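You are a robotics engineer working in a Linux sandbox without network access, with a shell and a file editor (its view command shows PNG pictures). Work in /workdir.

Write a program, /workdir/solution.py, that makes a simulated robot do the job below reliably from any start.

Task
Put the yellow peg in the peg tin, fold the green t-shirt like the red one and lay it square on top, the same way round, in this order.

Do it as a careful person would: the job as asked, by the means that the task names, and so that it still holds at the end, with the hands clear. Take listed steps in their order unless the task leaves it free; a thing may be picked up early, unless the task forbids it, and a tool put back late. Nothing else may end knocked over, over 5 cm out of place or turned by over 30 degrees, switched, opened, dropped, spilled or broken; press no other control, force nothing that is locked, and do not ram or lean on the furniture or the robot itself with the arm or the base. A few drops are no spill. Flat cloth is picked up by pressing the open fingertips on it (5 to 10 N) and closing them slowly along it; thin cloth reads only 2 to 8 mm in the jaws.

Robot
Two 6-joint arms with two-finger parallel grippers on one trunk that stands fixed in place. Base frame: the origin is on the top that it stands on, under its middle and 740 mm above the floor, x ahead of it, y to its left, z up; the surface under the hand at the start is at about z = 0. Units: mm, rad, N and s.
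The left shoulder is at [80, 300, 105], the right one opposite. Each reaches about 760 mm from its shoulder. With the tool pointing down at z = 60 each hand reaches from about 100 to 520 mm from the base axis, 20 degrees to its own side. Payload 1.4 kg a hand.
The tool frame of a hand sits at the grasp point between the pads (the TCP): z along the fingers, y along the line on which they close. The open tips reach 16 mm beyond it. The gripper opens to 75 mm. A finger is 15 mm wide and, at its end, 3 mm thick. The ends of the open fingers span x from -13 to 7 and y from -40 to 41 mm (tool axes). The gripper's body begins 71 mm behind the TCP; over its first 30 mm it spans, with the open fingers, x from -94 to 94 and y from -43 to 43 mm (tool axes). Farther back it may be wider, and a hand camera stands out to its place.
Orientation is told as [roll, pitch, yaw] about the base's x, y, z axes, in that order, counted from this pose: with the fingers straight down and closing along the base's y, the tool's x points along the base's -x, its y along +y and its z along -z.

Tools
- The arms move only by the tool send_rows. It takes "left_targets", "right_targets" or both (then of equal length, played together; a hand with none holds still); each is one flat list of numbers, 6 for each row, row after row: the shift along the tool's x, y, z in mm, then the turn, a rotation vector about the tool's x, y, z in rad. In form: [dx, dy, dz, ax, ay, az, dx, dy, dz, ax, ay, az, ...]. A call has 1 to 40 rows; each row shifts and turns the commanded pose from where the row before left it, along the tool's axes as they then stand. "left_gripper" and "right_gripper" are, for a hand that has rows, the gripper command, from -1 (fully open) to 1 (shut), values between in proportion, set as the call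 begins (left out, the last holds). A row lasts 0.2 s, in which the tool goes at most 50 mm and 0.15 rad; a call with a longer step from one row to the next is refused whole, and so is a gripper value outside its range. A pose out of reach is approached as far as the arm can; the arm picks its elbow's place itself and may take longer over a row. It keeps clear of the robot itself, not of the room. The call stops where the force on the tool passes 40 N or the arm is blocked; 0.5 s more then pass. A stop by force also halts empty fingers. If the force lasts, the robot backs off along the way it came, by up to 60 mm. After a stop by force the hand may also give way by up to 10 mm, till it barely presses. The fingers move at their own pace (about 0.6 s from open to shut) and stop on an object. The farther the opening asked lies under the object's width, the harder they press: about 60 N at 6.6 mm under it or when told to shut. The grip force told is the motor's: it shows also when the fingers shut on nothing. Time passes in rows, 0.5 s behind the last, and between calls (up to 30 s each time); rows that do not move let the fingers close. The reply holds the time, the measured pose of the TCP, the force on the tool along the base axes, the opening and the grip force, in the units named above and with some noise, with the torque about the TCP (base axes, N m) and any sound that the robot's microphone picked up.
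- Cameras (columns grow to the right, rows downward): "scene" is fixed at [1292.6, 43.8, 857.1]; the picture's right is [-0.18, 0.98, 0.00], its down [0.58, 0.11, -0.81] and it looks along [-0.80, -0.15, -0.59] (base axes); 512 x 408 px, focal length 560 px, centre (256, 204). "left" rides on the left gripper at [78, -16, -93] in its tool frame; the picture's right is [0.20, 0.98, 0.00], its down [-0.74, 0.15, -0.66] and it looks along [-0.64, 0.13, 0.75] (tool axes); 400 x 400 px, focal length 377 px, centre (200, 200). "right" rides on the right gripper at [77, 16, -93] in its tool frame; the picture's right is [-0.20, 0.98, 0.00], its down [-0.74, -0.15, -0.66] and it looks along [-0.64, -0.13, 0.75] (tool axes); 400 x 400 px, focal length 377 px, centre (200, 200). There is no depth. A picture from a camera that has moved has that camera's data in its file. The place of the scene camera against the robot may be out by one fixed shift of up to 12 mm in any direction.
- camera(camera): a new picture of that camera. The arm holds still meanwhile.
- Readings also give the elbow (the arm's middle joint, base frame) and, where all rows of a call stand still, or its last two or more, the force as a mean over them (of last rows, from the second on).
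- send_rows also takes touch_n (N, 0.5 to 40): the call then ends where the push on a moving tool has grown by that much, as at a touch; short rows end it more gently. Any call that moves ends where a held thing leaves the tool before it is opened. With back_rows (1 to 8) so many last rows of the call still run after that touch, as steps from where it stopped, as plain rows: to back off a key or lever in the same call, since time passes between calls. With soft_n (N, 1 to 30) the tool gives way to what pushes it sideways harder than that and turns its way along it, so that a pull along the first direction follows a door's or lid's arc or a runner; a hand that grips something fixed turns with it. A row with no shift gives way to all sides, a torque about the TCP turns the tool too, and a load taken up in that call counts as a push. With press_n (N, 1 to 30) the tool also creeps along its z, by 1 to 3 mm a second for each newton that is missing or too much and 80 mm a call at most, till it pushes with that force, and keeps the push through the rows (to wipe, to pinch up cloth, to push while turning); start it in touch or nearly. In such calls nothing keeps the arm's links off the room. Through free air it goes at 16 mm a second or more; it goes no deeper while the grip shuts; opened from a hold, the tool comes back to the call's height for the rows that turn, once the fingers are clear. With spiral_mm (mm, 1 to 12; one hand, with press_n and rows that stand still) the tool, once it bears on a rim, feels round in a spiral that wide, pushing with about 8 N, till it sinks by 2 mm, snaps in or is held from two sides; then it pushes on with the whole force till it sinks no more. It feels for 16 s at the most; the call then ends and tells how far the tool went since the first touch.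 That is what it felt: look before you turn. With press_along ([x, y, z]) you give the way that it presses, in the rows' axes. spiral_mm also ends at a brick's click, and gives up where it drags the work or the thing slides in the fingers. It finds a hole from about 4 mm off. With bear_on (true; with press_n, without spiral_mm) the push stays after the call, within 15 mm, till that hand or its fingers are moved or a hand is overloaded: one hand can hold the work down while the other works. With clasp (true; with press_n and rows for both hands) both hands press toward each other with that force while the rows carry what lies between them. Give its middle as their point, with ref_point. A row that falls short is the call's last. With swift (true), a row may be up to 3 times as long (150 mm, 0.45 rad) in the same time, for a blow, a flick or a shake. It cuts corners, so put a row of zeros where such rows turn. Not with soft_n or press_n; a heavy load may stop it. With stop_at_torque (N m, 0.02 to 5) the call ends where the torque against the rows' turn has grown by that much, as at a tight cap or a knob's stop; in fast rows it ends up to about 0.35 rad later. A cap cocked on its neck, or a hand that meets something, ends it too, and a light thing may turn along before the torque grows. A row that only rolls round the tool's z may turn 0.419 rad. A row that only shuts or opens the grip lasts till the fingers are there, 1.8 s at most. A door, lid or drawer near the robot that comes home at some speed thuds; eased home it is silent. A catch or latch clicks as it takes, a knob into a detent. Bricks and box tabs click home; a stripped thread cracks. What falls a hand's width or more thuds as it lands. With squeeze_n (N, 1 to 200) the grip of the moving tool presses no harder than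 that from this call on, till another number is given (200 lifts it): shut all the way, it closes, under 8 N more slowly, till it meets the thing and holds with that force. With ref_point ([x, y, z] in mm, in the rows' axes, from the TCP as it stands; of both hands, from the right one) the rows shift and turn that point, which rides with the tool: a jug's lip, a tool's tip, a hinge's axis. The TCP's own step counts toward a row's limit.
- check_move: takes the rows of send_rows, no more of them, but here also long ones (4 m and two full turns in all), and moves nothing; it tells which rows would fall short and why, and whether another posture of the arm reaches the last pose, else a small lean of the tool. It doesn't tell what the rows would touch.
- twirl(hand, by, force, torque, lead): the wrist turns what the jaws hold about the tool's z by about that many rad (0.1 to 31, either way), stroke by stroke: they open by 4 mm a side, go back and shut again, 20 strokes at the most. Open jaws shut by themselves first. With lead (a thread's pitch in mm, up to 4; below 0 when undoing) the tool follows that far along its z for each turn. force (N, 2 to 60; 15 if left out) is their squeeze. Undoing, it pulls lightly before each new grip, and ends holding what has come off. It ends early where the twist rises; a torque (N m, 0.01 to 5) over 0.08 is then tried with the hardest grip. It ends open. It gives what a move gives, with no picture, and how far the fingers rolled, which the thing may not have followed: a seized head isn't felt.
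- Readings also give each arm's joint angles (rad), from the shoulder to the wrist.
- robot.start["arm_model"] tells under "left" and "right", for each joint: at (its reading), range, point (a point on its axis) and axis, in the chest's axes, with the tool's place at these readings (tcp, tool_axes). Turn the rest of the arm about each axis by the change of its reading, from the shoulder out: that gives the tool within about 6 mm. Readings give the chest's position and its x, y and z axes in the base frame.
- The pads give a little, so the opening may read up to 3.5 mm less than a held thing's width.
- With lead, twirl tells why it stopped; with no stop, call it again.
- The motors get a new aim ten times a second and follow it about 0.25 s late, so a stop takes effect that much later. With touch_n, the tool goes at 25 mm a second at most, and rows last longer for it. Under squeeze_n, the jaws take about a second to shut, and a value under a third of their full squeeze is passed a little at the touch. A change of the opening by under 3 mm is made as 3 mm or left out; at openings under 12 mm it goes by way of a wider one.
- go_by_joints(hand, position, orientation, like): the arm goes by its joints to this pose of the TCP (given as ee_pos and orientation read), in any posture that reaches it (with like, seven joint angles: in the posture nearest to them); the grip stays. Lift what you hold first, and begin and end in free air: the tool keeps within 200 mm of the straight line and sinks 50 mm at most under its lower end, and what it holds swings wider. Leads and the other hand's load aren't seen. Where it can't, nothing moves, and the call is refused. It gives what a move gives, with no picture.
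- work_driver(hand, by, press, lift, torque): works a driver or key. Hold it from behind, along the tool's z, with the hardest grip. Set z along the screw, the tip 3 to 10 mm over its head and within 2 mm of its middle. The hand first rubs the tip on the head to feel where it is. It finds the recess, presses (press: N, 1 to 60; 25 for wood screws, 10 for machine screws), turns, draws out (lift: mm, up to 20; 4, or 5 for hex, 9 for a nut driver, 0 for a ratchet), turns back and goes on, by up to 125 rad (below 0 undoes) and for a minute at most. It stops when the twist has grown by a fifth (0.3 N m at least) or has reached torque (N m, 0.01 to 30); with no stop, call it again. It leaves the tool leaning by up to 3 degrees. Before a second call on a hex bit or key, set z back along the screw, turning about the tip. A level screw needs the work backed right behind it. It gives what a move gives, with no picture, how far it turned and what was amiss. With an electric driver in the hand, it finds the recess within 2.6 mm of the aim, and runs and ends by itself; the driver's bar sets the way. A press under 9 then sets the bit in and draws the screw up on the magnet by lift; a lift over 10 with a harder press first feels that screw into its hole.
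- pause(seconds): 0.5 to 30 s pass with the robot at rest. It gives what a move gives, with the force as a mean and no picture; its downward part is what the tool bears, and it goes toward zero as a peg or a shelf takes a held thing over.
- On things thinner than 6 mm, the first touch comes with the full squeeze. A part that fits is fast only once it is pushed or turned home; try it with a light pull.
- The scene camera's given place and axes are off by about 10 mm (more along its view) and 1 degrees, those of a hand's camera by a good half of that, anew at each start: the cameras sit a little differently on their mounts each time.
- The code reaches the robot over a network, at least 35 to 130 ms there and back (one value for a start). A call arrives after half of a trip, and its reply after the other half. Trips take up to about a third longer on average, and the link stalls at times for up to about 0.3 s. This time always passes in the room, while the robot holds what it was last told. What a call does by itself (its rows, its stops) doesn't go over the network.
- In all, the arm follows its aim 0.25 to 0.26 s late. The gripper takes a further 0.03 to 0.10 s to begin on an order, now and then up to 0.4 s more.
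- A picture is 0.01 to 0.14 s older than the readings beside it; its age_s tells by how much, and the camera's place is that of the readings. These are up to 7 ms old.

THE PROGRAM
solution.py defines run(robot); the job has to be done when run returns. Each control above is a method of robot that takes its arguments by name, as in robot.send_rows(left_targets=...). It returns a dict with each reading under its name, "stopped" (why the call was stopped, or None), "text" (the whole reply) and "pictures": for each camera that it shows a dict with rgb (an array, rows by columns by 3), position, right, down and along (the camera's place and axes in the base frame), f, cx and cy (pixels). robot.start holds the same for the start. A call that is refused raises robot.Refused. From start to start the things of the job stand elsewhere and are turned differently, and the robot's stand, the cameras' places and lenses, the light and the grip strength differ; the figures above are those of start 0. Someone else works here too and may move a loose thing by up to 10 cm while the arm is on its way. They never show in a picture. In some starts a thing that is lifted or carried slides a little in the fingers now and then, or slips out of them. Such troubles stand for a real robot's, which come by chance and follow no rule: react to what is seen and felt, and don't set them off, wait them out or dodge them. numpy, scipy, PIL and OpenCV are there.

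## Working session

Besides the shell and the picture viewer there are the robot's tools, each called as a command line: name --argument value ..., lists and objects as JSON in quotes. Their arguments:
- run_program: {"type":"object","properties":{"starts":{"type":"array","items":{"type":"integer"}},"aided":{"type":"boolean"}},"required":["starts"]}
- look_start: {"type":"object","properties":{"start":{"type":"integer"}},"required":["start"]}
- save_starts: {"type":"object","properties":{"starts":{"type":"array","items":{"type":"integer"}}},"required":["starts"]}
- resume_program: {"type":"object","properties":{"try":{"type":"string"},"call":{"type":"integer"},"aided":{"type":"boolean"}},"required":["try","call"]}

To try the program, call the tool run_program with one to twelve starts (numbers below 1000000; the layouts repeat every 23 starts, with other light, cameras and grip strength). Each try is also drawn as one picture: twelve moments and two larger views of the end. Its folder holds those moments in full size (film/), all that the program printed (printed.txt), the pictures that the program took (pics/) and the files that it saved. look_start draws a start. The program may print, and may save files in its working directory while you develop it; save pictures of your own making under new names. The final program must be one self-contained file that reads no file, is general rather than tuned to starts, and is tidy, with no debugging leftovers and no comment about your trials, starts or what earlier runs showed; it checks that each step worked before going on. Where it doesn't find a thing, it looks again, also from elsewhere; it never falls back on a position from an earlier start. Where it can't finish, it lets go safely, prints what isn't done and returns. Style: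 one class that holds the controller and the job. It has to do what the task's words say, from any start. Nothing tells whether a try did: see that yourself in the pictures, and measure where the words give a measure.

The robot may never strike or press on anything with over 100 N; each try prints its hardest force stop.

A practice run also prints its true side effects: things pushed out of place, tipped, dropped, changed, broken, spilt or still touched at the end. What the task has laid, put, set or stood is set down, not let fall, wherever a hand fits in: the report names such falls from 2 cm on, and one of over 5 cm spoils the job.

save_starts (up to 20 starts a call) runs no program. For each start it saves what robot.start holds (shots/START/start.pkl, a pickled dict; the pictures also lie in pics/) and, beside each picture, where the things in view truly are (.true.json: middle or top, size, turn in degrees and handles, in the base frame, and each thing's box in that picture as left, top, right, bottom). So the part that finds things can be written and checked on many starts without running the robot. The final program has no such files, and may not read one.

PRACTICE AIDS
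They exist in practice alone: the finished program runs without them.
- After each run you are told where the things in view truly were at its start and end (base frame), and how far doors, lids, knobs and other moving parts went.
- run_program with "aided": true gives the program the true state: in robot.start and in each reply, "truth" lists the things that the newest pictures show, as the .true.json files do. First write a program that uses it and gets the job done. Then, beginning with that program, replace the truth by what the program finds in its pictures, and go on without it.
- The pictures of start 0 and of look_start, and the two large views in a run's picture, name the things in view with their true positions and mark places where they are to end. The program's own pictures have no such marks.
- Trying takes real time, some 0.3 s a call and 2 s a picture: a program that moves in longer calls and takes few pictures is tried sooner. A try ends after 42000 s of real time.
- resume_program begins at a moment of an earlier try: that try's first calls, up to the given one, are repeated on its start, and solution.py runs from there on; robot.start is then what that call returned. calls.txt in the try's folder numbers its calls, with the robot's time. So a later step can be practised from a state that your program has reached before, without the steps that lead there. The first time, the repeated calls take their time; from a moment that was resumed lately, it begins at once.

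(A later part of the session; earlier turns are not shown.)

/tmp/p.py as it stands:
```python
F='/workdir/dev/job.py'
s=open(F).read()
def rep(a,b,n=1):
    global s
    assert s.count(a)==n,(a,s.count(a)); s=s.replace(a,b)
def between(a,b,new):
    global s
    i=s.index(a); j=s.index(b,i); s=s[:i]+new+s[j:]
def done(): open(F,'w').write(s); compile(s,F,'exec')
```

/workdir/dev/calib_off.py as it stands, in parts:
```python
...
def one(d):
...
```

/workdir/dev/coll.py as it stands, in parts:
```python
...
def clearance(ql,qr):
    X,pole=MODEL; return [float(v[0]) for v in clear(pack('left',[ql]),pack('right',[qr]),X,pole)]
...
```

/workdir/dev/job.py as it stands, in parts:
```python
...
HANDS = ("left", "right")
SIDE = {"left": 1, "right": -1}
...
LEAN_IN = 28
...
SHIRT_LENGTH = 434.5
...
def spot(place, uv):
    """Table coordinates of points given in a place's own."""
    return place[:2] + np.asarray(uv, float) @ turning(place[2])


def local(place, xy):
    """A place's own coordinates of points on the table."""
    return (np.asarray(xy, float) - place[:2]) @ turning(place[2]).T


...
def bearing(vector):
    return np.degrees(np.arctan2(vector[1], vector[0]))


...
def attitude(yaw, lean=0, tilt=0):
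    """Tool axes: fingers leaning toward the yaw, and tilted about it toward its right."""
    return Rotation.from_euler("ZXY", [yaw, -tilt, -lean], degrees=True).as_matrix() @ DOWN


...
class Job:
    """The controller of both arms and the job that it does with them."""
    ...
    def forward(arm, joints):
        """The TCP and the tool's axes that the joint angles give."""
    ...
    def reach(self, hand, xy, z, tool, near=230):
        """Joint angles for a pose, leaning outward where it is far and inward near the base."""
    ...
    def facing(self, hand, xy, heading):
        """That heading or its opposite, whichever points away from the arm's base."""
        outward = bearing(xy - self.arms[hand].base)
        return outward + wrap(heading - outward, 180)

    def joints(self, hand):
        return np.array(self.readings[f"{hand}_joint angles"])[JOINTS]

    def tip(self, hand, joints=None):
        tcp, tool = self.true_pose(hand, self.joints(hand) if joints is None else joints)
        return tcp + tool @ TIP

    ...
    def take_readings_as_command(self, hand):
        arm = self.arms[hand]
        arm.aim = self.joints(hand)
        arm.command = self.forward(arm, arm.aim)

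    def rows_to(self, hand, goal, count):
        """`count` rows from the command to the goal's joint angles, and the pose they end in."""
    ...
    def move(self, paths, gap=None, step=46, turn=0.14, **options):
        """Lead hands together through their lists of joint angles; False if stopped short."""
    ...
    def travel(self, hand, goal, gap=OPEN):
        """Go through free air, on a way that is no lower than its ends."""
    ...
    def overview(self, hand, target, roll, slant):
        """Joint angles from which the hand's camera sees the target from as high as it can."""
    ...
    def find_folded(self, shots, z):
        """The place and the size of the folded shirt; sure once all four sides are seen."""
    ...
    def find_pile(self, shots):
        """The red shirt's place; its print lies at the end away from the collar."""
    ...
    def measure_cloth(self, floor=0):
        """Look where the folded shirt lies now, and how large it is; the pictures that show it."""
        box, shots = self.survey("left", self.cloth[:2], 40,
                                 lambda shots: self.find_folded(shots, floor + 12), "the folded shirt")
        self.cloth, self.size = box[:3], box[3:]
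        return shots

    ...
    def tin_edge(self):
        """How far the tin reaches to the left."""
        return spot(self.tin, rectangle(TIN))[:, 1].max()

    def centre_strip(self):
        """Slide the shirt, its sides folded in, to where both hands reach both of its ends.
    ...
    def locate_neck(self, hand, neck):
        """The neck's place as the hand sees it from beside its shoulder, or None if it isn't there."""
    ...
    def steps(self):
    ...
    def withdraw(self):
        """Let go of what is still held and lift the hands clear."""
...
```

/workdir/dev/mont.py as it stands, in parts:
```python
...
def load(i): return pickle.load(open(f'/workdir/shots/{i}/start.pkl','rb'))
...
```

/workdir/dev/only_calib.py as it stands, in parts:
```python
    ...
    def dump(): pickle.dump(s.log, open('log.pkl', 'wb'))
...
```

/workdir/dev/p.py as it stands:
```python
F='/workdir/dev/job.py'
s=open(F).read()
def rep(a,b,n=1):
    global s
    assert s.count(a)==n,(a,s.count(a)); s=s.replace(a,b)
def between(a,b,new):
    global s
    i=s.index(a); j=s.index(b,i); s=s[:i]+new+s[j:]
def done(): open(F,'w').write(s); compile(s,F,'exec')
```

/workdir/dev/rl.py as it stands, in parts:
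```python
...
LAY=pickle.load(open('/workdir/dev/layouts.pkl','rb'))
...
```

```bash
cd /workdir && cat > dev/sweep.py <<'EOF'
import sys; sys.path.insert(0,'/workdir/dev')
import numpy as np, job as J, coll, pickle
from types import SimpleNamespace as NS
st=pickle.load(open('/workdir/shots/3/start.pkl','rb')); j=J.Job(NS(start=st))
park={h:j.overview(h,np.array([410.,J.SIDE[h]*420]),-1,25) for h in J.HANDS}
def test(cloth,goal,grips):
    def pose(h,pl,z):
        p,yaw,lean=grips[h]; return j.reach(h,J.spot(pl,p),z,J.attitude(yaw+pl[2]-cloth[2],lean))
    try:
        L,R=pose('left',cloth,72),pose('right',cloth,72)
        tr=min(min(coll.clearance(L,q)) for q in np.linspace(park['right'],R,12))
        at=min(coll.clearance(L,R))
        sl=min(min(coll.clearance(pose('left',p,-6),pose('right',p,-6))) for p in np.linspace(cloth,goal,4))
        up=min(min(coll.clearance(pose('left',goal,a),pose('right',goal,b))) for a,b in((76,-6),(76,76)))
        return round(tr),round(at),round(sl),round(up)
    except RuntimeError as e: return 'unreach'
if __name__=='__main__':
  for name,c in dict(f734=(344,176,-4.5),f740=(371,183,-3.5),y140=(345,140,-3),y160=(345,160,-3),y160p=(345,160,3),y200=(345,200,0),y220=(370,220,0),y110=(345,110,0),far=(470,160,0),right=(345,-30,0)).items():
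    c=np.array(c,float); goal=np.array([372,55,0.]); way=J.local(c,goal[:2]); pt=way/max(abs(way)/(120,40))
    print(name,c,test(c,goal,{h:((s*120,pt[1]),c[2]-s*90,28) for h,s in J.SIDE.items()}))
EOF
python3 dev/sweep.py; grep -h "neck\|TRUTH" runs/061_start{712,675,677,661}/out.txt | grep TRUTH | cut -c1-200 | head -30
```

```text
f734 [344.  176.   -4.5] (54, 54, 96, 82)
f740 [371.  183.   -3.5] (42, 42, 84, 82)
y140 [345. 140.  -3.] (65, 65, 103, 82)
y160 [345. 160.  -3.] (60, 60, 100, 82)
y160p [345. 160.   3.] (76, 76, 103, 82)
y200 [345. 200.   0.] (56, 56, 99, 82)
y220 [370. 220.   0.] (41, 41, 85, 82)
y110 [345. 110.   0.] (81, 82, 103, 82)
far [470. 160.   0.] (40, 40, 55, 82)
right [345. -30.   0.] (82, 94, 98, 62)
#65 t=167.5 w=1065 TRUTH [134.0, 193.0, 2.0] [[559.0, 183.0, 8.0], [546.0, 115.0, 7.0], [214.0, 194.0, 18.0], [212.0, 109.0, 28.0]] [328.0, 165.0, 8.0] 28.0
#75 t=193.4 w=1286 TRUTH [144.0, 68.0, 2.0] [[572.0, 100.0, 8.0], [563.0, 33.0, 7.0], [225.0, 80.0, 19.0], [227.0, -7.0, 19.0]] [342.0, 61.0, 7.0] 25.0
#92 t=226.0 w=1706 TRUTH [550.0, 76.0, 11.0] [[562.0, 101.0, 8.0], [551.0, 37.0, 6.0], [477.0, 91.0, 17.0], [463.0, 3.0, 13.0]] [453.0, 69.0, 13.0] 39.0
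#69 t=178.9 w=1085 TRUTH [182.0, 149.0, 2.0] [[603.0, 204.0, 8.0], [605.0, 125.0, 7.0], [277.0, 160.0, 35.0], [271.0, 104.0, 17.0]] [378.0, 158.0, 7.0] 37.0
#81 t=212.8 w=1345 TRUTH [160.0, 60.0, 2.0] [[585.0, 87.0, 8.0], [578.0, 14.0, 7.0], [256.0, 64.0, 35.0], [245.0, 9.0, 14.0]] [357.0, 57.0, 7.0] 37.0
#98 t=243.0 w=1681 TRUTH [575.0, 58.0, 8.0] [[572.0, 85.0, 7.0], [567.0, 14.0, 7.0], [497.0, 65.0, 5.0], [504.0, 9.0, 14.0]] [473.0, 58.0, 13.0] 42.0
#67 t=163.7 w=832 TRUTH [151.0, 135.0, 2.0] [[572.0, 186.0, 8.0], [570.0, 105.0, 6.0], [225.0, 164.0, 17.0], [231.0, 89.0, 22.0]] [346.0, 141.0, 8.0] 25.0
#77 t=187.2 w=1052 TRUTH [159.0, 67.0, 2.0] [[586.0, 88.0, 8.0], [575.0, 8.0, 6.0], [236.0, 93.0, 17.0], [238.0, 17.0, 22.0]] [355.0, 61.0, 7.0] 24.0
#94 t=220.0 w=1375 TRUTH [573.0, 70.0, 16.0] [[584.0, 77.0, 7.0], [564.0, -1.0, 6.0], [504.0, 106.0, 18.0], [502.0, 25.0, 6.0]] [473.0, 64.0, 13.0] 37.0
#71 t=196.6 w=1126 TRUTH [151.0, 187.0, 2.0] [[578.0, 208.0, 8.0], [570.0, 128.0, 7.0], [237.0, 228.0, 14.0], [236.0, 129.0, 23.0]] [347.0, 178.0, 7.0] 23.0
#81 t=220.6 w=1349 TRUTH [159.0, 67.0, 2.0] [[586.0, 99.0, 8.0], [581.0, 20.0, 7.0], [244.0, 112.0, 13.0], [246.0, 12.0, 22.0]] [356.0, 63.0, 7.0] 23.0
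#98 t=254.2 w=1668 TRUTH [572.0, 76.0, 11.0] [[575.0, 96.0, 7.0], [568.0, 18.0, 6.0], [494.0, 119.0, 19.0], [498.0, 21.0, 9.0]] [470.0, 64.0, 12.0] 38.0
```

```bash
cd /workdir && cat > dev/mkstate.py <<'EOF'
import sys; sys.path.insert(0,'/workdir/dev')
from calib_off import *
def st(d):
    j,S,k=one(d); n=int(d[-3:]); L=LAY[n%23]; P=lambda k,d=0:np.r_[L[k]['centre'][:2],L[k]['yaw']+d]
    j.table_end=J.spot(j.cloth,J.SHIRT)[:,0].max(); j.tin=P('peg tin',-90); j.pile=j.find_pile(S[-1:])[0]
    j.cloth=np.r_[J.spot(j.cloth,J.SHIRT_MIDDLE),j.cloth[2]]; j.size=np.array([J.SHIRT_LENGTH,172.])
    box,sc=j.find_folded(S[-2:-1],12); j.cloth,j.size=box[:3],box[3:]
    print(n,box.round(1),sc,j.pile,[os.path.basename(s.file) for s in S[-3:]])
    goal=np.array([372.25,55,0]); way=J.local(j.cloth,goal[:2]); pt=way/max(abs(way)/(120,40)); print(' way',way,pt)
    for h,s in J.SIDE.items():
        q=j.reach(h,J.spot(j.cloth,(s*120,pt[1])),72,J.attitude(j.cloth[2]-s*90,28)); a=j.arms[h]
        print(' ',h,q.round(2),'lim',(q-a.limits[:,0]).round(2),(a.limits[:,1]-q).round(2),'err',np.degrees(a.error[:6]).round(1))
    pickle.dump({k:getattr(j,k) for k in('arms','cloth','size','tin','pile','table_end')},open(f'/workdir/dev/st{n}.pkl','wb'))
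with Pool(2) as P: P.map(st,sys.argv[1:])
EOF
OMP_NUM_THREADS=1 python3 dev/mkstate.py runs/065_start734 runs/065_start740
cat > dev/exp_block.py <<'EOF'


import sys, os, re, pickle, time
def run(robot):
    sys.stdout = open('out.txt', 'w', buffering=1)
    n = int(re.search(r'start(\d+)', os.getcwd()).group(1))
    j = Job(type('R', (), {'start': pickle.load(open(f'/workdir/shots/{n}/start.pkl', 'rb'))}))
    j.__dict__.update(pickle.load(open(f'/workdir/dev/st{n}.pkl', 'rb')))
    class P:
        Refused = robot.Refused
        def send_rows(s, **k):
            r = robot.send_rows(**k); print('ROWS', {a: len(b) // 6 for a, b in k.items() if 'targ' in a}, r['stopped'], '\n', r['text'][:900]); return r
    j.robot = P(); j.readings = robot.start
    for h in HANDS: j.take_readings_as_command(h)
    print('left', j.joints('left').round(2), j.tip('left').round(), 'right', j.joints('right').round(2))
    def check(path):
        rows = {h: [] for h in HANDS}; save = {h: (j.arms[h].aim, j.arms[h].command) for h in HANDS}
        for q, cnt in path:
            for h in HANDS:
                r, pose = j.rows_to(h, q[h], cnt); rows[h] += r.ravel().tolist(); j.arms[h].aim, j.arms[h].command = q[h], pose
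        for h in HANDS: j.arms[h].aim, j.arms[h].command = save[h]
        return robot.check_move(left_targets=rows['left'], right_targets=rows['right'])['text']
    def pose(h, c, u, v, yaw, lean, z=72): return j.reach(h, spot(c, (u, v)), z, attitude(c[2] + yaw, lean))
    c = j.cloth
    L, R = pose('left', c, 120, -40, -90, 28), pose('right', c, -120, -40, 90, 28)
    print('AS IS', check([(dict(left=L, right=j.joints('right')), 3), (dict(left=L, right=R), 20)]))
    for name, l, r in (
        ('right lean 40', (120, -40, -90, 28), (-120, -40, 90, 40)), ('right v -65', (120, -40, -90, 28), (-120, -65, 90, 28)),
        ('left lean 15', (120, -40, -90, 15), (-120, -40, 90, 28)), ('left lean 40', (120, -40, -90, 40), (-120, -40, 90, 28)),
        ('left v 0', (120, 0, -90, 28), (-120, -40, 90, 28)), ('left v 40', (120, 40, -90, 28), (-120, -40, 90, 28)),
        ('swap', (-120, -40, -90, 28), (120, -40, 90, 28)), ('u150', (150, -40, -90, 28), (-150, -40, 90, 28)),
        ('right yaw 70', (120, -40, -90, 28), (-120, -40, 70, 28)), ('right u -90', (120, -40, -90, 28), (-90, -40, 90, 28))):
        try:
            a, b = pose('left', c, *l), pose('right', c, *r)
            print(name, check([(dict(left=a, right=j.joints('right')), 8), (dict(left=a, right=b), 20)])[:400])
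        except (RuntimeError, robot.Refused) as e: print(name, e)
    try: j.travel('left', L); j.travel('right', R)
    except RuntimeError as e: print(e)
    print(j.joints('right').round(2), R.round(2), j.tip('right').round())
EOF
cat dev/job.py dev/exp_block.py > solution.py
```

```text
734 [  485.1   337.5 -1087.7   434.5   172. ] 0.37298033634821576 [320. 548.  -2.] ['094_left.png', '097_left.png', '100_left.png']
 way [ -74.05741338 -295.04028804] [-10.04031197 -40.        ]
  left [-0.07  0.94  0.67  1.34  1.05 -1.81] lim [2.52 2.47 0.64 2.88 1.01 0.25] [3.09 1.12 2.38 0.19 2.06 3.87] err [ 0.1 -0.  -0.3 -3.8  0.6  1. ]
  right [ 1.09  1.05  0.68  0.45  1.44 -0.3 ] lim [3.68 2.59 0.64 1.98 1.4  1.76] [1.93 1.01 2.38 1.09 1.67 2.35] err [-0.1  0.5  0.   0.1 -2.  -0.3]
740 [ 518.6  339.  -904.3  434.5  172. ] 0.36843806505203247 [452. 582.  35.] ['092_left.png', '094_left.png', '097_left.png']
 way [124.81223245 294.13319548] [16.97356631 40.        ]
  left [0.11 0.27 1.66 1.25 2.04 1.63] lim [2.69 1.81 1.63 2.78 2.   3.68] [2.91 1.79 1.39 0.29 1.07 0.43] err [ 0.1 -0.  -0.  -1.3  1.4 -0.8]
multiprocessing.pool.RemoteTraceback: 
"""
Traceback (most recent call last):
  File "/workdir/dev/mkstate.py", line 11, in st
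    q=j.reach(h,J.spot(j.cloth,(s*120,pt[1])),72,J.attitude(j.cloth[2]-s*90,28)); a=j.arms[h]
  File "/workdir/dev/job.py", line 267, in reach
    raise RuntimeError(f"the {hand} hand can't reach {np.round(np.r_[xy, z])}")
RuntimeError: the right hand can't reach [635. 290.  72.]
"""

The above exception was the direct cause of the following exception:

Traceback (most recent call last):
  File "/workdir/dev/mkstate.py", line 14, in <module>
    with Pool(2) as P: P.map(st,sys.argv[1:])
                       ~~~~~^^^^^^^^^^^^^^^^^
RuntimeError: the right hand can't reach [635. 290.  72.]
```

resume_program --try "065_start734" --call 77

```text
start 734: the program ran to its end; ended at 224 s after 13 calls; force stops 0; side effects: none; picture: runs/067_start734/film.png
truly, at the start (base frame, mm): yellow peg middle [565.0, -92.0, 8.0], turned -67.0 degrees; camp tin top [395.0, -203.0, 4.0], turned 111.0 degrees; green t-shirt middle [329.0, 167.0, 2.0], its own corners (two of the hem, then the upper outer ends) [[573.0, 315.0, 2.0], [547.0, -17.0, 2.0], [195.0, -75.0, 3.0], [234.0, 428.0, 3.0]], the middle of its top edge [127.0, 183.0, 2.0], 100% lying open; dolly peg middle [413.0, -237.0, 12.0], turned -159.0 degrees; dolly peg middle [395.0, -224.0, 12.0], turned 21.0 degrees; peg tin middle [395.0, -203.0, 18.0], turned 111.0 degrees; folded red t-shirt middle [323.0, 544.0, 31.0], turned 89.0 degrees; folded blue t-shirt middle [324.0, 554.0, 10.0], turned 86.0 degrees; kitchen scale middle [120.0, -580.0, 129.0], turned 180.0 degrees
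truly, at the end (base frame, mm): yellow peg middle [395.0, -185.0, 12.0], turned -159.0 degrees; camp tin top [395.0, -203.0, 4.0], turned 111.0 degrees; green t-shirt middle [323.0, 180.0, 8.0], its own corners (two of the hem, then the upper outer ends) [[554.0, 189.0, 8.0], [539.0, 95.0, 8.0], [224.0, 180.0, 9.0], [195.0, 158.0, 22.0]], the middle of its top edge [127.0, 197.0, 2.0], 52% lying open; folded red t-shirt middle [323.0, 544.0, 31.0], turned 89.0 degrees; folded blue t-shirt middle [324.0, 554.0, 10.0], turned 86.0 degrees
```

```bash
cd /workdir && sed -i 's/box,sc=j.find_folded(S\[-2:-1\],12)/box,sc=j.find_folded(S[-3:-2],12)/' dev/mkstate.py && OMP_NUM_THREADS=1 python3 dev/mkstate.py runs/065_start734 runs/065_start740; head -3 runs/067_start734/out.txt | cut -c1-400
```

```text
740 [365.  181.   -4.7 429.1 168.7] 1 [452. 582.  35.] ['092_left.png', '094_left.png', '097_left.png']
 way [  17.4631455  -124.96599452] [  5.58972721 -40.        ]
  left [ 0.26  0.69  1.05  1.33  1.07 -1.35] lim [2.84 2.23 1.01 2.87 1.03 0.71] [2.76 1.37 2.01 0.2  2.04 3.41] err [ 0.1 -0.  -0.  -1.3  1.4 -0.8]
  right [ 1.16  0.54  1.32  0.8   1.45 -0.26] lim [3.74 2.07 1.29 2.34 1.42 1.79] [1.86 1.52 1.73 0.74 1.66 2.32] err [ 0.   0.5  0.   0.5 -1.8 -1.5]
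734 [344.  178.1  -9.4 428.7 173. ] 0.9929156303405762 [320. 548.  -2.] ['094_left.png', '097_left.png', '100_left.png']
 way [  47.98197575 -116.78059552] [ 16.43491388 -40.        ]
  left [ 0.3   0.67  1.09  1.38  1.08 -1.43] lim [2.89 2.21 1.06 2.91 1.04 0.63] [2.72 1.39 1.96 0.16 2.03 3.49] err [ 0.1 -0.  -0.3 -3.8  0.6  1. ]
  right [ 1.22  0.53  1.33  0.79  1.52 -0.16] lim [3.81 2.06 1.29 2.33 1.48 1.9 ] [1.8  1.53 1.73 0.74 1.59 2.22] err [-0.1  0.5  0.   0.1 -2.  -0.3]
left [ 0.3   0.64  1.12  1.38  1.08 -1.45] [451. 124.  77.] right [ 0.2  -0.58  1.75  1.45  2.25 -1.97]
AS IS right hand would fall short: row 22, 23 (row 22: the arm would meet the other arm; short by 17.0 mm and 0.035 rad; another posture of the arm reaches the last pose)
right lean 40 right hand would fall short: row 28 (row 28: the arm would meet the other arm; short by 48.0 mm and 0.105 rad; another posture of the arm reaches the last pose)
```

```bash
cd /workdir && python3 - <<'EOF'
s=open('dev/exp_block.py').read()
a=s.index("    for name, l, r in (")
s=s[:a]+'''    j.robot = robot; j.park('left'); home = {h: j.arms[h].aim for h in HANDS}
    goal = np.array([372.25, 55, 0])
    for c in ((344, 178, -9), (365, 181, -5), (345, 220, -8), (390, 225, 5), (320, 190, 6), (440, 200, -6), (345, 130, -8), (470, 110, 0), (310, 105, 5), (345, -20, 5), (470, -30, -5)):
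        c = np.array(c, float); way = local(c, goal[:2])
        for name, sw, v, lean in (('asis', 1, 40, 28), ('asis55', 1, 58, 28), ('swap', -1, 40, 28), ('swap55', -1, 58, 28)):
            v *= np.sign(way[1])
            def both(pl, z): return {h: pose(h, pl, sw * s * 120, v, -s * 90, lean, z) for h, s in SIDE.items()}
            try:
                a = both(c, 72); up = both(goal, 76)
                t = check([(dict(left=a['left'], right=home['right']), 10), (a, 12), (both(c, 25), 1), (both((c + goal) / 2, 25), 2), (both(goal, 25), 2), (up, 1), (dict(left=up['left'], right=home['right']), 10)])
                print(c, name, t[:150].replace('\\n', ' '))
            except (RuntimeError, robot.Refused) as e: print(c, name, 'ERR', e)
'''
open('dev/exp_block.py','w').write(s)
EOF
cat dev/job.py dev/exp_block.py > solution.py
```

```text
(no output)
```

resume_program --try "065_start734" --call 77

```text
start 734: the program ran to its end; ended at 225 s after 46 calls; force stops 0; side effects: none; picture: runs/068_start734/film.png
truly, at the start (base frame, mm): yellow peg middle [565.0, -92.0, 8.0], turned -67.0 degrees; camp tin top [395.0, -203.0, 4.0], turned 111.0 degrees; green t-shirt middle [329.0, 167.0, 2.0], its own corners (two of the hem, then the upper outer ends) [[573.0, 315.0, 2.0], [547.0, -17.0, 2.0], [195.0, -75.0, 3.0], [234.0, 428.0, 3.0]], the middle of its top edge [127.0, 183.0, 2.0], 100% lying open; dolly peg middle [413.0, -237.0, 12.0], turned -159.0 degrees; dolly peg middle [395.0, -224.0, 12.0], turned 21.0 degrees; peg tin middle [395.0, -203.0, 18.0], turned 111.0 degrees; folded red t-shirt middle [323.0, 544.0, 31.0], turned 89.0 degrees; folded blue t-shirt middle [324.0, 554.0, 10.0], turned 86.0 degrees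; kitchen scale middle [120.0, -580.0, 129.0], turned 180.0 degrees
truly, at the end (base frame, mm): yellow peg middle [395.0, -185.0, 12.0], turned -159.0 degrees; camp tin top [395.0, -203.0, 4.0], turned 111.0 degrees; green t-shirt middle [323.0, 180.0, 8.0], its own corners (two of the hem, then the upper outer ends) [[554.0, 189.0, 8.0], [539.0, 95.0, 8.0], [224.0, 180.0, 9.0], [195.0, 158.0, 22.0]], the middle of its top edge [127.0, 197.0, 2.0], 52% lying open; lamp battery middle [270.0, -520.0, 141.0], turned 94.0 degrees; kitchen scale middle [120.0, -580.0, 129.0], turned 180.0 degrees; battery charger middle [440.0, -580.0, 150.0], turned -90.0 degrees; folded red t-shirt middle [323.0, 544.0, 31.0], turned 89.0 degrees; folded blue t-shirt middle [324.0, 554.0, 10.0], turned 86.0 degrees; dolly peg middle [395.0, -224.0, 12.0], turned 21.0 degrees; dolly peg middle [413.0, -237.0, 12.0], turned -159.0 degrees; peg tin middle [395.0, -203.0, 18.0], turned 111.0 degrees
```

```bash
cd /workdir && cp dev/job_062.py solution.py; cat $(ls -d runs/*_start734 | tail -1)/out.txt | cut -c1-260
```

```text
left [ 0.3   0.64  1.12  1.38  1.08 -1.45] [451. 124.  77.] right [ 0.2  -0.58  1.75  1.45  2.25 -1.97]
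AS IS right hand would fall short: row 21, 22, 23 (row 21: the arm would meet the other arm; short by 4.0 mm and 0.0 rad; no clear posture reaches the last pose from here; it does with the tool turned by [0.209, 0.122, 0.087] rad about the base axes)
[344. 178.  -9.] asis right hand would fall short: row 21, 22 (row 21: the arm would meet the other arm; short by 4.0 mm and 0.0 rad; another posture of the arm reaches the
[344. 178.  -9.] asis55 right hand would fall short: row 22 (row 22: the arm would meet the other arm; short by 11.0 mm and 0.017 rad; another posture of the arm reaches the 
[344. 178.  -9.] swap every row is in reach
[344. 178.  -9.] swap55 every row is in reach
[365. 181.  -5.] asis right hand would fall short: row 22 (row 22: the arm would meet the other arm; short by 61.0 mm and 0.122 rad; another posture of the arm reaches the 
[365. 181.  -5.] asis55 right hand would fall short: row 22 (row 22: the arm would meet the other arm; short by 20.0 mm and 0.035 rad; another posture of the arm reaches the 
[365. 181.  -5.] swap every row is in reach
[365. 181.  -5.] swap55 every row is in reach
[345. 220.  -8.] asis left hand would fall short: row 23, 24 (row 23: the arm would meet the other arm; short by 48.0 mm and 0.0 rad; another posture of the arm reaches the
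[345. 220.  -8.] asis55 right hand would fall short: row 21, 22 (row 21: the arm would meet the other arm; short by 27.0 mm and 0.052 rad; another posture of the arm reaches 
[345. 220.  -8.] swap every row is in reach
[345. 220.  -8.] swap55 every row is in reach
[390. 225.   5.] asis left hand would fall short: row 23 (row 23: the arm would meet the other arm; short by 38.0 mm and 0.0 rad; another posture of the arm reaches the las
[390. 225.   5.] asis55 right hand would fall short: row 22 (row 22: the arm would meet the other arm; short by 31.0 mm and 0.052 rad; another posture of the arm reaches the 
[390. 225.   5.] swap every row is in reach
[390. 225.   5.] swap55 every row is in reach
[320. 190.   6.] asis every row is in reach
[320. 190.   6.] asis55 every row is in reach
[320. 190.   6.] swap every row is in reach
[320. 190.   6.] swap55 every row is in reach
[440. 200.  -6.] asis left hand would fall short: row 23 (row 23: the arm would meet the other arm; short by 36.0 mm and 0.052 rad; another posture of the arm reaches the l
[440. 200.  -6.] asis55 left hand would fall short: row 23 (row 23: the arm would meet the other arm; short by 35.0 mm and 0.052 rad; another posture of the arm reaches the l
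[440. 200.  -6.] swap every row is in reach
[440. 200.  -6.] swap55 every row is in reach
[345. 130.  -8.] asis every row is in reach
[345. 130.  -8.] asis55 every row is in reach
[345. 130.  -8.] swap every row is in reach
[345. 130.  -8.] swap55 every row is in reach
[470. 110.   0.] asis every row is in reach
[470. 110.   0.] asis55 every row is in reach
[470. 110.   0.] swap every row is in reach
[470. 110.   0.] swap55 every row is in reach
[310. 105.   5.] asis every row is in reach
[310. 105.   5.] asis55 every row is in reach
[310. 105.   5.] swap every row is in reach
[310. 105.   5.] swap55 every row is in reach
[345. -20.   5.] asis every row is in reach
[345. -20.   5.] asis55 every row is in reach
[345. -20.   5.] swap every row is in reach
[345. -20.   5.] swap55 every row is in reach
[470. -30.  -5.] asis every row is in reach
[470. -30.  -5.] asis55 every row is in reach
[470. -30.  -5.] swap every row is in reach
[470. -30.  -5.] swap55 every row is in reach
```

```bash
cd /workdir && python3 - <<'EOF'
exec(open('/workdir/dev/p.py').read())
between('    def centre_strip(self):','    def locate_neck(','''    def centre_strip(self):
        """Slide the shirt, its sides folded in, to where both hands reach both of its ends.

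        One hand would bend it on a long way sideways, so that is done with two where they have
        room. The nearer hand takes the collar end, which keeps the arms apart.
        """
        room = True
        for slack in (1, 1, 1.3, 1.6, 2):
            lowest = max(25, self.tin_edge() + 115)
            goal = np.array([155 + SHIRT_LENGTH / 2, max(lowest, min(self.cloth[1], 55)), 0])
            if np.all(abs(goal - self.cloth) / slack < (10, 15, 5)):
                return
            way = local(self.cloth, goal[:2])
            u, v = way / max(abs(way) / (120, 40))
            if room and abs(way[1]) > 45:
                grips = {hand: ((side * np.sign(v) * 120, v), self.cloth[2] - side * 90, 10)
                         for hand, side in SIDE.items()}
                try:
                    self.slide([goal], grips, -6)
                except RuntimeError:
                    room = False
                    self.withdraw()
                    self.measure_cloth()
            else:
                yaw = self.facing("left", spot(self.cloth, (u, v)), bearing(goal - self.cloth))
                self.slide([goal], {"left": ((u, v), yaw, 0)}, -6)
        raise RuntimeError("the green shirt can't be slid into the reach of both hands")

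''')
done()
EOF
cat > dev/sweep2.py <<'EOF'
from sweep import *
for c in ((344,178,-9),(365,181,-5),(345,220,-8),(390,225,5),(440,200,-6),(345,130,-8),(470,110,0),(310,105,5),(345,-25,5),(470,-30,-5)):
    c=np.array(c,float); goal=np.array([372,55 if c[1]>0 else 25,0.]); way=J.local(c,goal[:2]); u,v=way/max(abs(way)/(120,40))
    g={h:((s*np.sign(v)*120,v),c[2]-s*90,10) for h,s in J.SIDE.items()}; low=[]
    for pl in (c,goal):
        for h in J.HANDS:
            try:
                q=j.reach(h,J.spot(pl,g[h][0]),-6,J.attitude(g[h][1]+pl[2]-c[2],10)); p,R=j.forward(j.arms[h],q)
                low.append(round(min((p+R@(x,y,-71))[2] for x in(-94,94) for y in(-43,43))+9))
            except RuntimeError: low.append(None)
    print(c,test(c,goal,g),'lowest corner',low)
EOF
cd dev && python3 sweep2.py; cd ..; python3 - <<'EOF'
s=open('/workdir/dev/exp_block.py').read()
a=s.index("    c = j.cloth\n"); b=s.index("    j.robot = robot; j.park")
s=s[:a]+s[b:]
s=s.replace("(('asis', 1, 40, 28), ('asis55', 1, 58, 28), ('swap', -1, 40, 28), ('swap55', -1, 58, 28))","(('new', np.sign(way[1]), 40, 10),)")
s+='''    steps = j.steps()[3:]; j.steps = lambda: steps
    slide = j.slide
    def told(route, grips, depth):
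        print('slide', list(grips), j.cloth.round(1), route[-1].round(1)); slide(route, grips, depth); print('  ->', j.cloth.round(1), j.size.round())
    j.slide = told; move = j.move
    def moved(paths, *a, **k):
        ok = move(paths, *a, **k)
        if not ok: print('SHORT', j.readings['stopped'], j.readings['text'][:300])
        elif len(paths) == 2: print('  both', [(j.tip(h).round(), np.round(j.readings[h + '_contact_force'])) for h in HANDS])
        return ok
    j.move = moved
    j.run()
'''
open('/workdir/dev/exp_block2.py','w').write(s)
EOF
cat dev/job.py dev/exp_block2.py > solution.py; python3 -c "compile(open('/workdir/solution.py').read(),'s','exec')"; grep -n LEAN_IN dev/job.py
```

```text
[344. 178.  -9.] (64, 64, 41, 1) lowest corner [74, 40, 72, 61]
[365. 181.  -5.] (56, 56, 41, 1) lowest corner [72, 27, 72, 61]
[345. 220.  -8.] (31, 31, 41, 1) lowest corner [72, 23, 72, 61]
[390. 225.   5.] (10, 10, 21, 1) lowest corner [72, -4, 72, 61]
[440. 200.  -6.] (21, 21, 26, 1) lowest corner [72, -4, 72, 61]
[345. 130.  -8.] (68, 68, 41, 1) lowest corner [72, 53, 72, 61]
[470. 110.   0.] (16, 16, 24, 1) lowest corner [72, 13, 72, 61]
[310. 105.   5.] (38, 38, 41, 1) lowest corner [72, 63, 72, 61]
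[345. -25.   5.] (30, 30, 37, -2) lowest corner [72, 72, 72, 72]
[470. -30.  -5.] (-10, -6, 8, -2) lowest corner [33, 72, 72, 72]
27:LEAN_IN = 28
877:        tool = attitude(neck[2] - side * np.interp(u, (0, 200), (100, 90)), LEAN_IN, -side * tilt)
```

```bash
cd /workdir && python3 - <<'EOF'
exec(open('/workdir/dev/p.py').read())
between('    def centre_strip(self):','    def locate_neck(','''    def centre_strip(self):
        """Slide the shirt, its sides folded in, to where both hands reach both of its ends.

        One hand would bend it on a long way sideways, so that is done with two. Where the arms
        would be in each other's way, one hand first brings it a little nearer.
        """
        blocked = False
        for slack in (1, 1, 1, 1.3, 1.6, 2):
            y, lowest = self.cloth[1], max(25, self.tin_edge() + 115)
            goal = np.array([155 + SHIRT_LENGTH / 2, max(lowest, min(y, 55)), 0])
            if np.all(abs(goal - self.cloth) / slack < (10, 15, 5)):
                return
            crowded, blocked = blocked or y > 160, False
            if crowded:
                goal[1] = np.clip(goal[1], y - 45, y + 45)
            way = local(self.cloth, goal[:2])
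            point = way / max(abs(way) / (120, 40))
            if crowded or abs(way[1]) < 45:
                yaw = self.facing("left", spot(self.cloth, point), bearing(goal - self.cloth))
                self.slide([goal], {"left": (point, yaw, 0)}, -6)
                continue
            grips = {hand: ((side * 120, point[1]), self.cloth[2] - side * 90, LEAN_IN)
                     for hand, side in SIDE.items()}
            try:
                self.slide([goal], grips, -6)
            except RuntimeError:
                blocked = True
                self.withdraw()
                self.measure_cloth()
        raise RuntimeError("the green shirt can't be slid into the reach of both hands")

''')
done()
s=open('/workdir/dev/exp_block2.py').read()
a=s.index("    def check(path)"); b=s.index("    steps = j.steps()")
open('/workdir/dev/exp_block3.py','w').write(s[:a]+"    j.robot = robot\n"+s[b:])
EOF
(sed 's/blocked or y > 160/blocked or y > 999/' dev/job.py; cat dev/exp_block3.py) > solution.py; python3 -c "compile(open('/workdir/solution.py').read(),'s','exec')"; awk 'length>104' dev/job.py; cp dev/job.py dev/job_069.py
(OMP_NUM_THREADS=1 nohup sh -c 'python3 dev/measure.py runs/065_start7{30,31,32,33,35,36,37,38,39,41}' >/dev/null 2>&1 &) ; (OMP_NUM_THREADS=1 nohup python3 dev/measure.py runs/065_start7{30,31,32,33,35,36,37,38,39,41} > dev/m065.txt 2>&1 &)
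```

```text
(no output)
```

resume_program --try "065_start734" --call 77

```text
start 734: the program ran to its end; ended at 510 s after 115 calls; force stops 0; side effects: none; picture: runs/069_start734/film.png
truly, at the start (base frame, mm): yellow peg middle [565.0, -92.0, 8.0], turned -67.0 degrees; camp tin top [395.0, -203.0, 4.0], turned 111.0 degrees; green t-shirt middle [329.0, 167.0, 2.0], its own corners (two of the hem, then the upper outer ends) [[573.0, 315.0, 2.0], [547.0, -17.0, 2.0], [195.0, -75.0, 3.0], [234.0, 428.0, 3.0]], the middle of its top edge [127.0, 183.0, 2.0], 100% lying open; dolly peg middle [413.0, -237.0, 12.0], turned -159.0 degrees; dolly peg middle [395.0, -224.0, 12.0], turned 21.0 degrees; peg tin middle [395.0, -203.0, 18.0], turned 111.0 degrees; folded red t-shirt middle [323.0, 544.0, 31.0], turned 89.0 degrees; folded blue t-shirt middle [324.0, 554.0, 10.0], turned 86.0 degrees; kitchen scale middle [120.0, -580.0, 129.0], turned 180.0 degrees
truly, at the end (base frame, mm): yellow peg middle [395.0, -185.0, 12.0], turned -159.0 degrees; camp tin top [395.0, -203.0, 4.0], turned 111.0 degrees; green t-shirt middle [322.0, 537.0, 54.0], its own corners (two of the hem, then the upper outer ends) [[215.0, 488.0, 49.0], [228.0, 608.0, 47.0], [314.0, 544.0, 52.0], [283.0, 567.0, 47.0]], the middle of its top edge [215.0, 546.0, 47.0], 27% lying open; lamp battery middle [270.0, -520.0, 141.0], turned 94.0 degrees; kitchen scale middle [120.0, -580.0, 129.0], turned 180.0 degrees; battery charger middle [440.0, -580.0, 150.0], turned -90.0 degrees; folded red t-shirt middle [323.0, 544.0, 31.0], turned 89.0 degrees; folded blue t-shirt middle [324.0, 554.0, 10.0], turned 86.0 degrees; dolly peg middle [395.0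, -224.0, 12.0], turned 21.0 degrees; dolly peg middle [413.0, -237.0, 12.0], turned -159.0 degrees; peg tin middle [395.0, -203.0, 18.0], turned 111.0 degrees
```

```bash
cd /workdir && cp dev/job.py solution.py; cat $(ls -d runs/*_start734 | tail -1)/out.txt | cut -c1-260; cat dev/m065.txt
```

```text
left [ 0.3   0.64  1.12  1.38  1.08 -1.45] [451. 124.  77.] right [ 0.2  -0.58  1.75  1.45  2.25 -1.97]
slide ['left', 'right'] [344.  178.1  -9.4] [372.2  55.    0. ]
SHORT None time: 239.4
left_ee_pos: [459.1, 130.8, 82.7]
left_orientation: [-0.073, -0.487, -1.712]
left_contact_force: [-3.5, 2.3, -0.7]
left_ft_torque: [0.03, 0.01, -0.02]
left_finger_gap: 74.6
left_gripper_force: 0.2
left_joint angles: [0.309, 0.674, 0.0, 1.089, 1.374, 1.079, -1.421]
left_elbow: [236.1, 244
SHORT None time: 240.2
left_ee_pos: [459.1, 130.7, 82.7]
left_orientation: [-0.073, -0.487, -1.712]
left_contact_force: [-4.5, 2.0, -0.9]
left_ft_torque: [0.06, 0.01, -0.01]
left_finger_gap: 74.6
left_gripper_force: 0.1
left_joint angles: [0.309, 0.674, 0.0, 1.089, 1.374, 1.079, -1.421]
left_elbow: [236.1, 244
slide ['left'] [337.7 179.5  -9.7] [372.2 134.5   0. ]
  -> [371.2 145.2  -2.4] [435. 174.]
slide ['left', 'right'] [371.2 145.2  -2.4] [372.2  55.    0. ]
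SHORT None time: 294.1
left_ee_pos: [490.3, 112.8, 82.8]
left_orientation: [-0.081, -0.487, -1.578]
left_contact_force: [-5.1, 1.2, -1.3]
left_ft_torque: [-0.01, 0.06, 0.02]
left_finger_gap: 74.6
left_gripper_force: 0.0
left_joint angles: [0.323, 0.824, 0.0, 0.831, 1.412, 1.082, -1.257]
left_elbow: [263.1, 232
SHORT None time: 294.9
left_ee_pos: [490.3, 112.7, 82.8]
left_orientation: [-0.081, -0.487, -1.578]
left_contact_force: [-5.1, 1.9, -1.3]
left_ft_torque: [-0.01, 0.07, 0.03]
left_finger_gap: 74.6
left_gripper_force: 0.0
left_joint angles: [0.323, 0.824, 0.0, 0.831, 1.412, 1.082, -1.257]
left_elbow: [263.1, 232
slide ['left'] [362.6 145.   -2.6] [372.2 100.    0. ]
  -> [383.6 105.3  -1.2] [443. 174.]
slide ['left', 'right'] [383.6 105.3  -1.2] [372.2  55.    0. ]
  both [(array([505.,  60.,  10.]), array([5., 0., 8.])), (array([267.,  81.,  10.]), array([2., 1., 8.]))]
  both [(array([498.,  19.,  12.]), array([-6.,  5.,  3.])), (array([259.,  45.,  11.]), array([2., 5., 4.]))]
  both [(array([496.,  14.,  12.]), array([ 5., -1.,  8.])), (array([254.,  17.,  11.]), array([2., 3., 5.]))]
  -> [371.9  57.9   1.4] [439. 174.]
  both [(array([166., 116.,  48.]), array([ 4., -2.,  2.])), (array([161., -17.,  55.]), array([ 0., -2.,  1.]))]
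  both [(array([166., 116.,   7.]), array([-1.,  3., 14.])), (array([160., -14.,   8.]), array([ 1., -2., 10.]))]
  both [(array([177., 107.,   9.]), array([-2.,  2., 10.])), (array([167.,  -3.,  10.]), array([-0., -0.,  6.]))]
  both [(array([484., 126.,  74.]), array([-10.,   1.,  -3.])), (array([488.,   1.,  76.]), array([-10.,  -4.,  -4.]))]
  both [(array([522., 128.,  28.]), array([-8., -1., -1.])), (array([526.,   5.,  33.]), array([-5., -0.,  1.]))]
  both [(array([521., 222.,  71.]), array([-4., -0., -5.])), (array([530., -92.,  76.]), array([ 6.,  2., -0.]))]
slide ['left'] [472.1  54.  183.9] [400.  150.  374.1]
  -> [419.8 156.9 346.2] [207. 180.]
slide ['left'] [419.8 156.9 346.2] [322.  312.  361.1]
  -> [326.9 306.3 362.4] [205. 181.]
The peg is in the tin and the green shirt lies folded on the red one.
730 misfit 0.7 pile [312. 566.   5.] red 216x180 green 218x200 edges out (collar,fold,right,left) [ 0.  2. 10.  9.]
731 misfit 0.9 pile [442. 564. -29.] red 214x181 green 212x195 edges out (collar,fold,right,left) [ 3. -6. 10.  4.]
732 misfit 0.7 pile [482. 398.   5.] red 214x180 green 220x198 edges out (collar,fold,right,left) [ 1.  5.  6. 12.]
733 misfit 0.7 pile [376. 566.   2.] red 215x180 green 214x196 edges out (collar,fold,right,left) [ 5. -6. 18. -2.]
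735 misfit 1.0 pile [468. 532.   9.] red 220x182 green 217x206 edges out (collar,fold,right,left) [ 2. -4. 11. 12.]
736 misfit 0.6 pile [502. 486.  10.] red 214x178 green 230x200 edges out (collar,fold,right,left) [12.  4. 14.  9.]
737 misfit 0.8 pile [426. 394.  -2.] red 214x180 green 218x194 edges out (collar,fold,right,left) [ 2.  2.  3. 12.]
738 misfit 0.7 pile [312. 420.   5.] red 213x180 green 217x194 edges out (collar,fold,right,left) [ 4.  0.  4. 11.]
739 misfit 0.7 pile [442. 464.  15.] red 215x179 green 218x198 edges out (collar,fold,right,left) [-2.  6.  5. 14.]
741 misfit 0.9 pile [372. 586.  15.] red 216x180 green 210x193 edges out (collar,fold,right,left) [-6. -0.  7.  6.]
```

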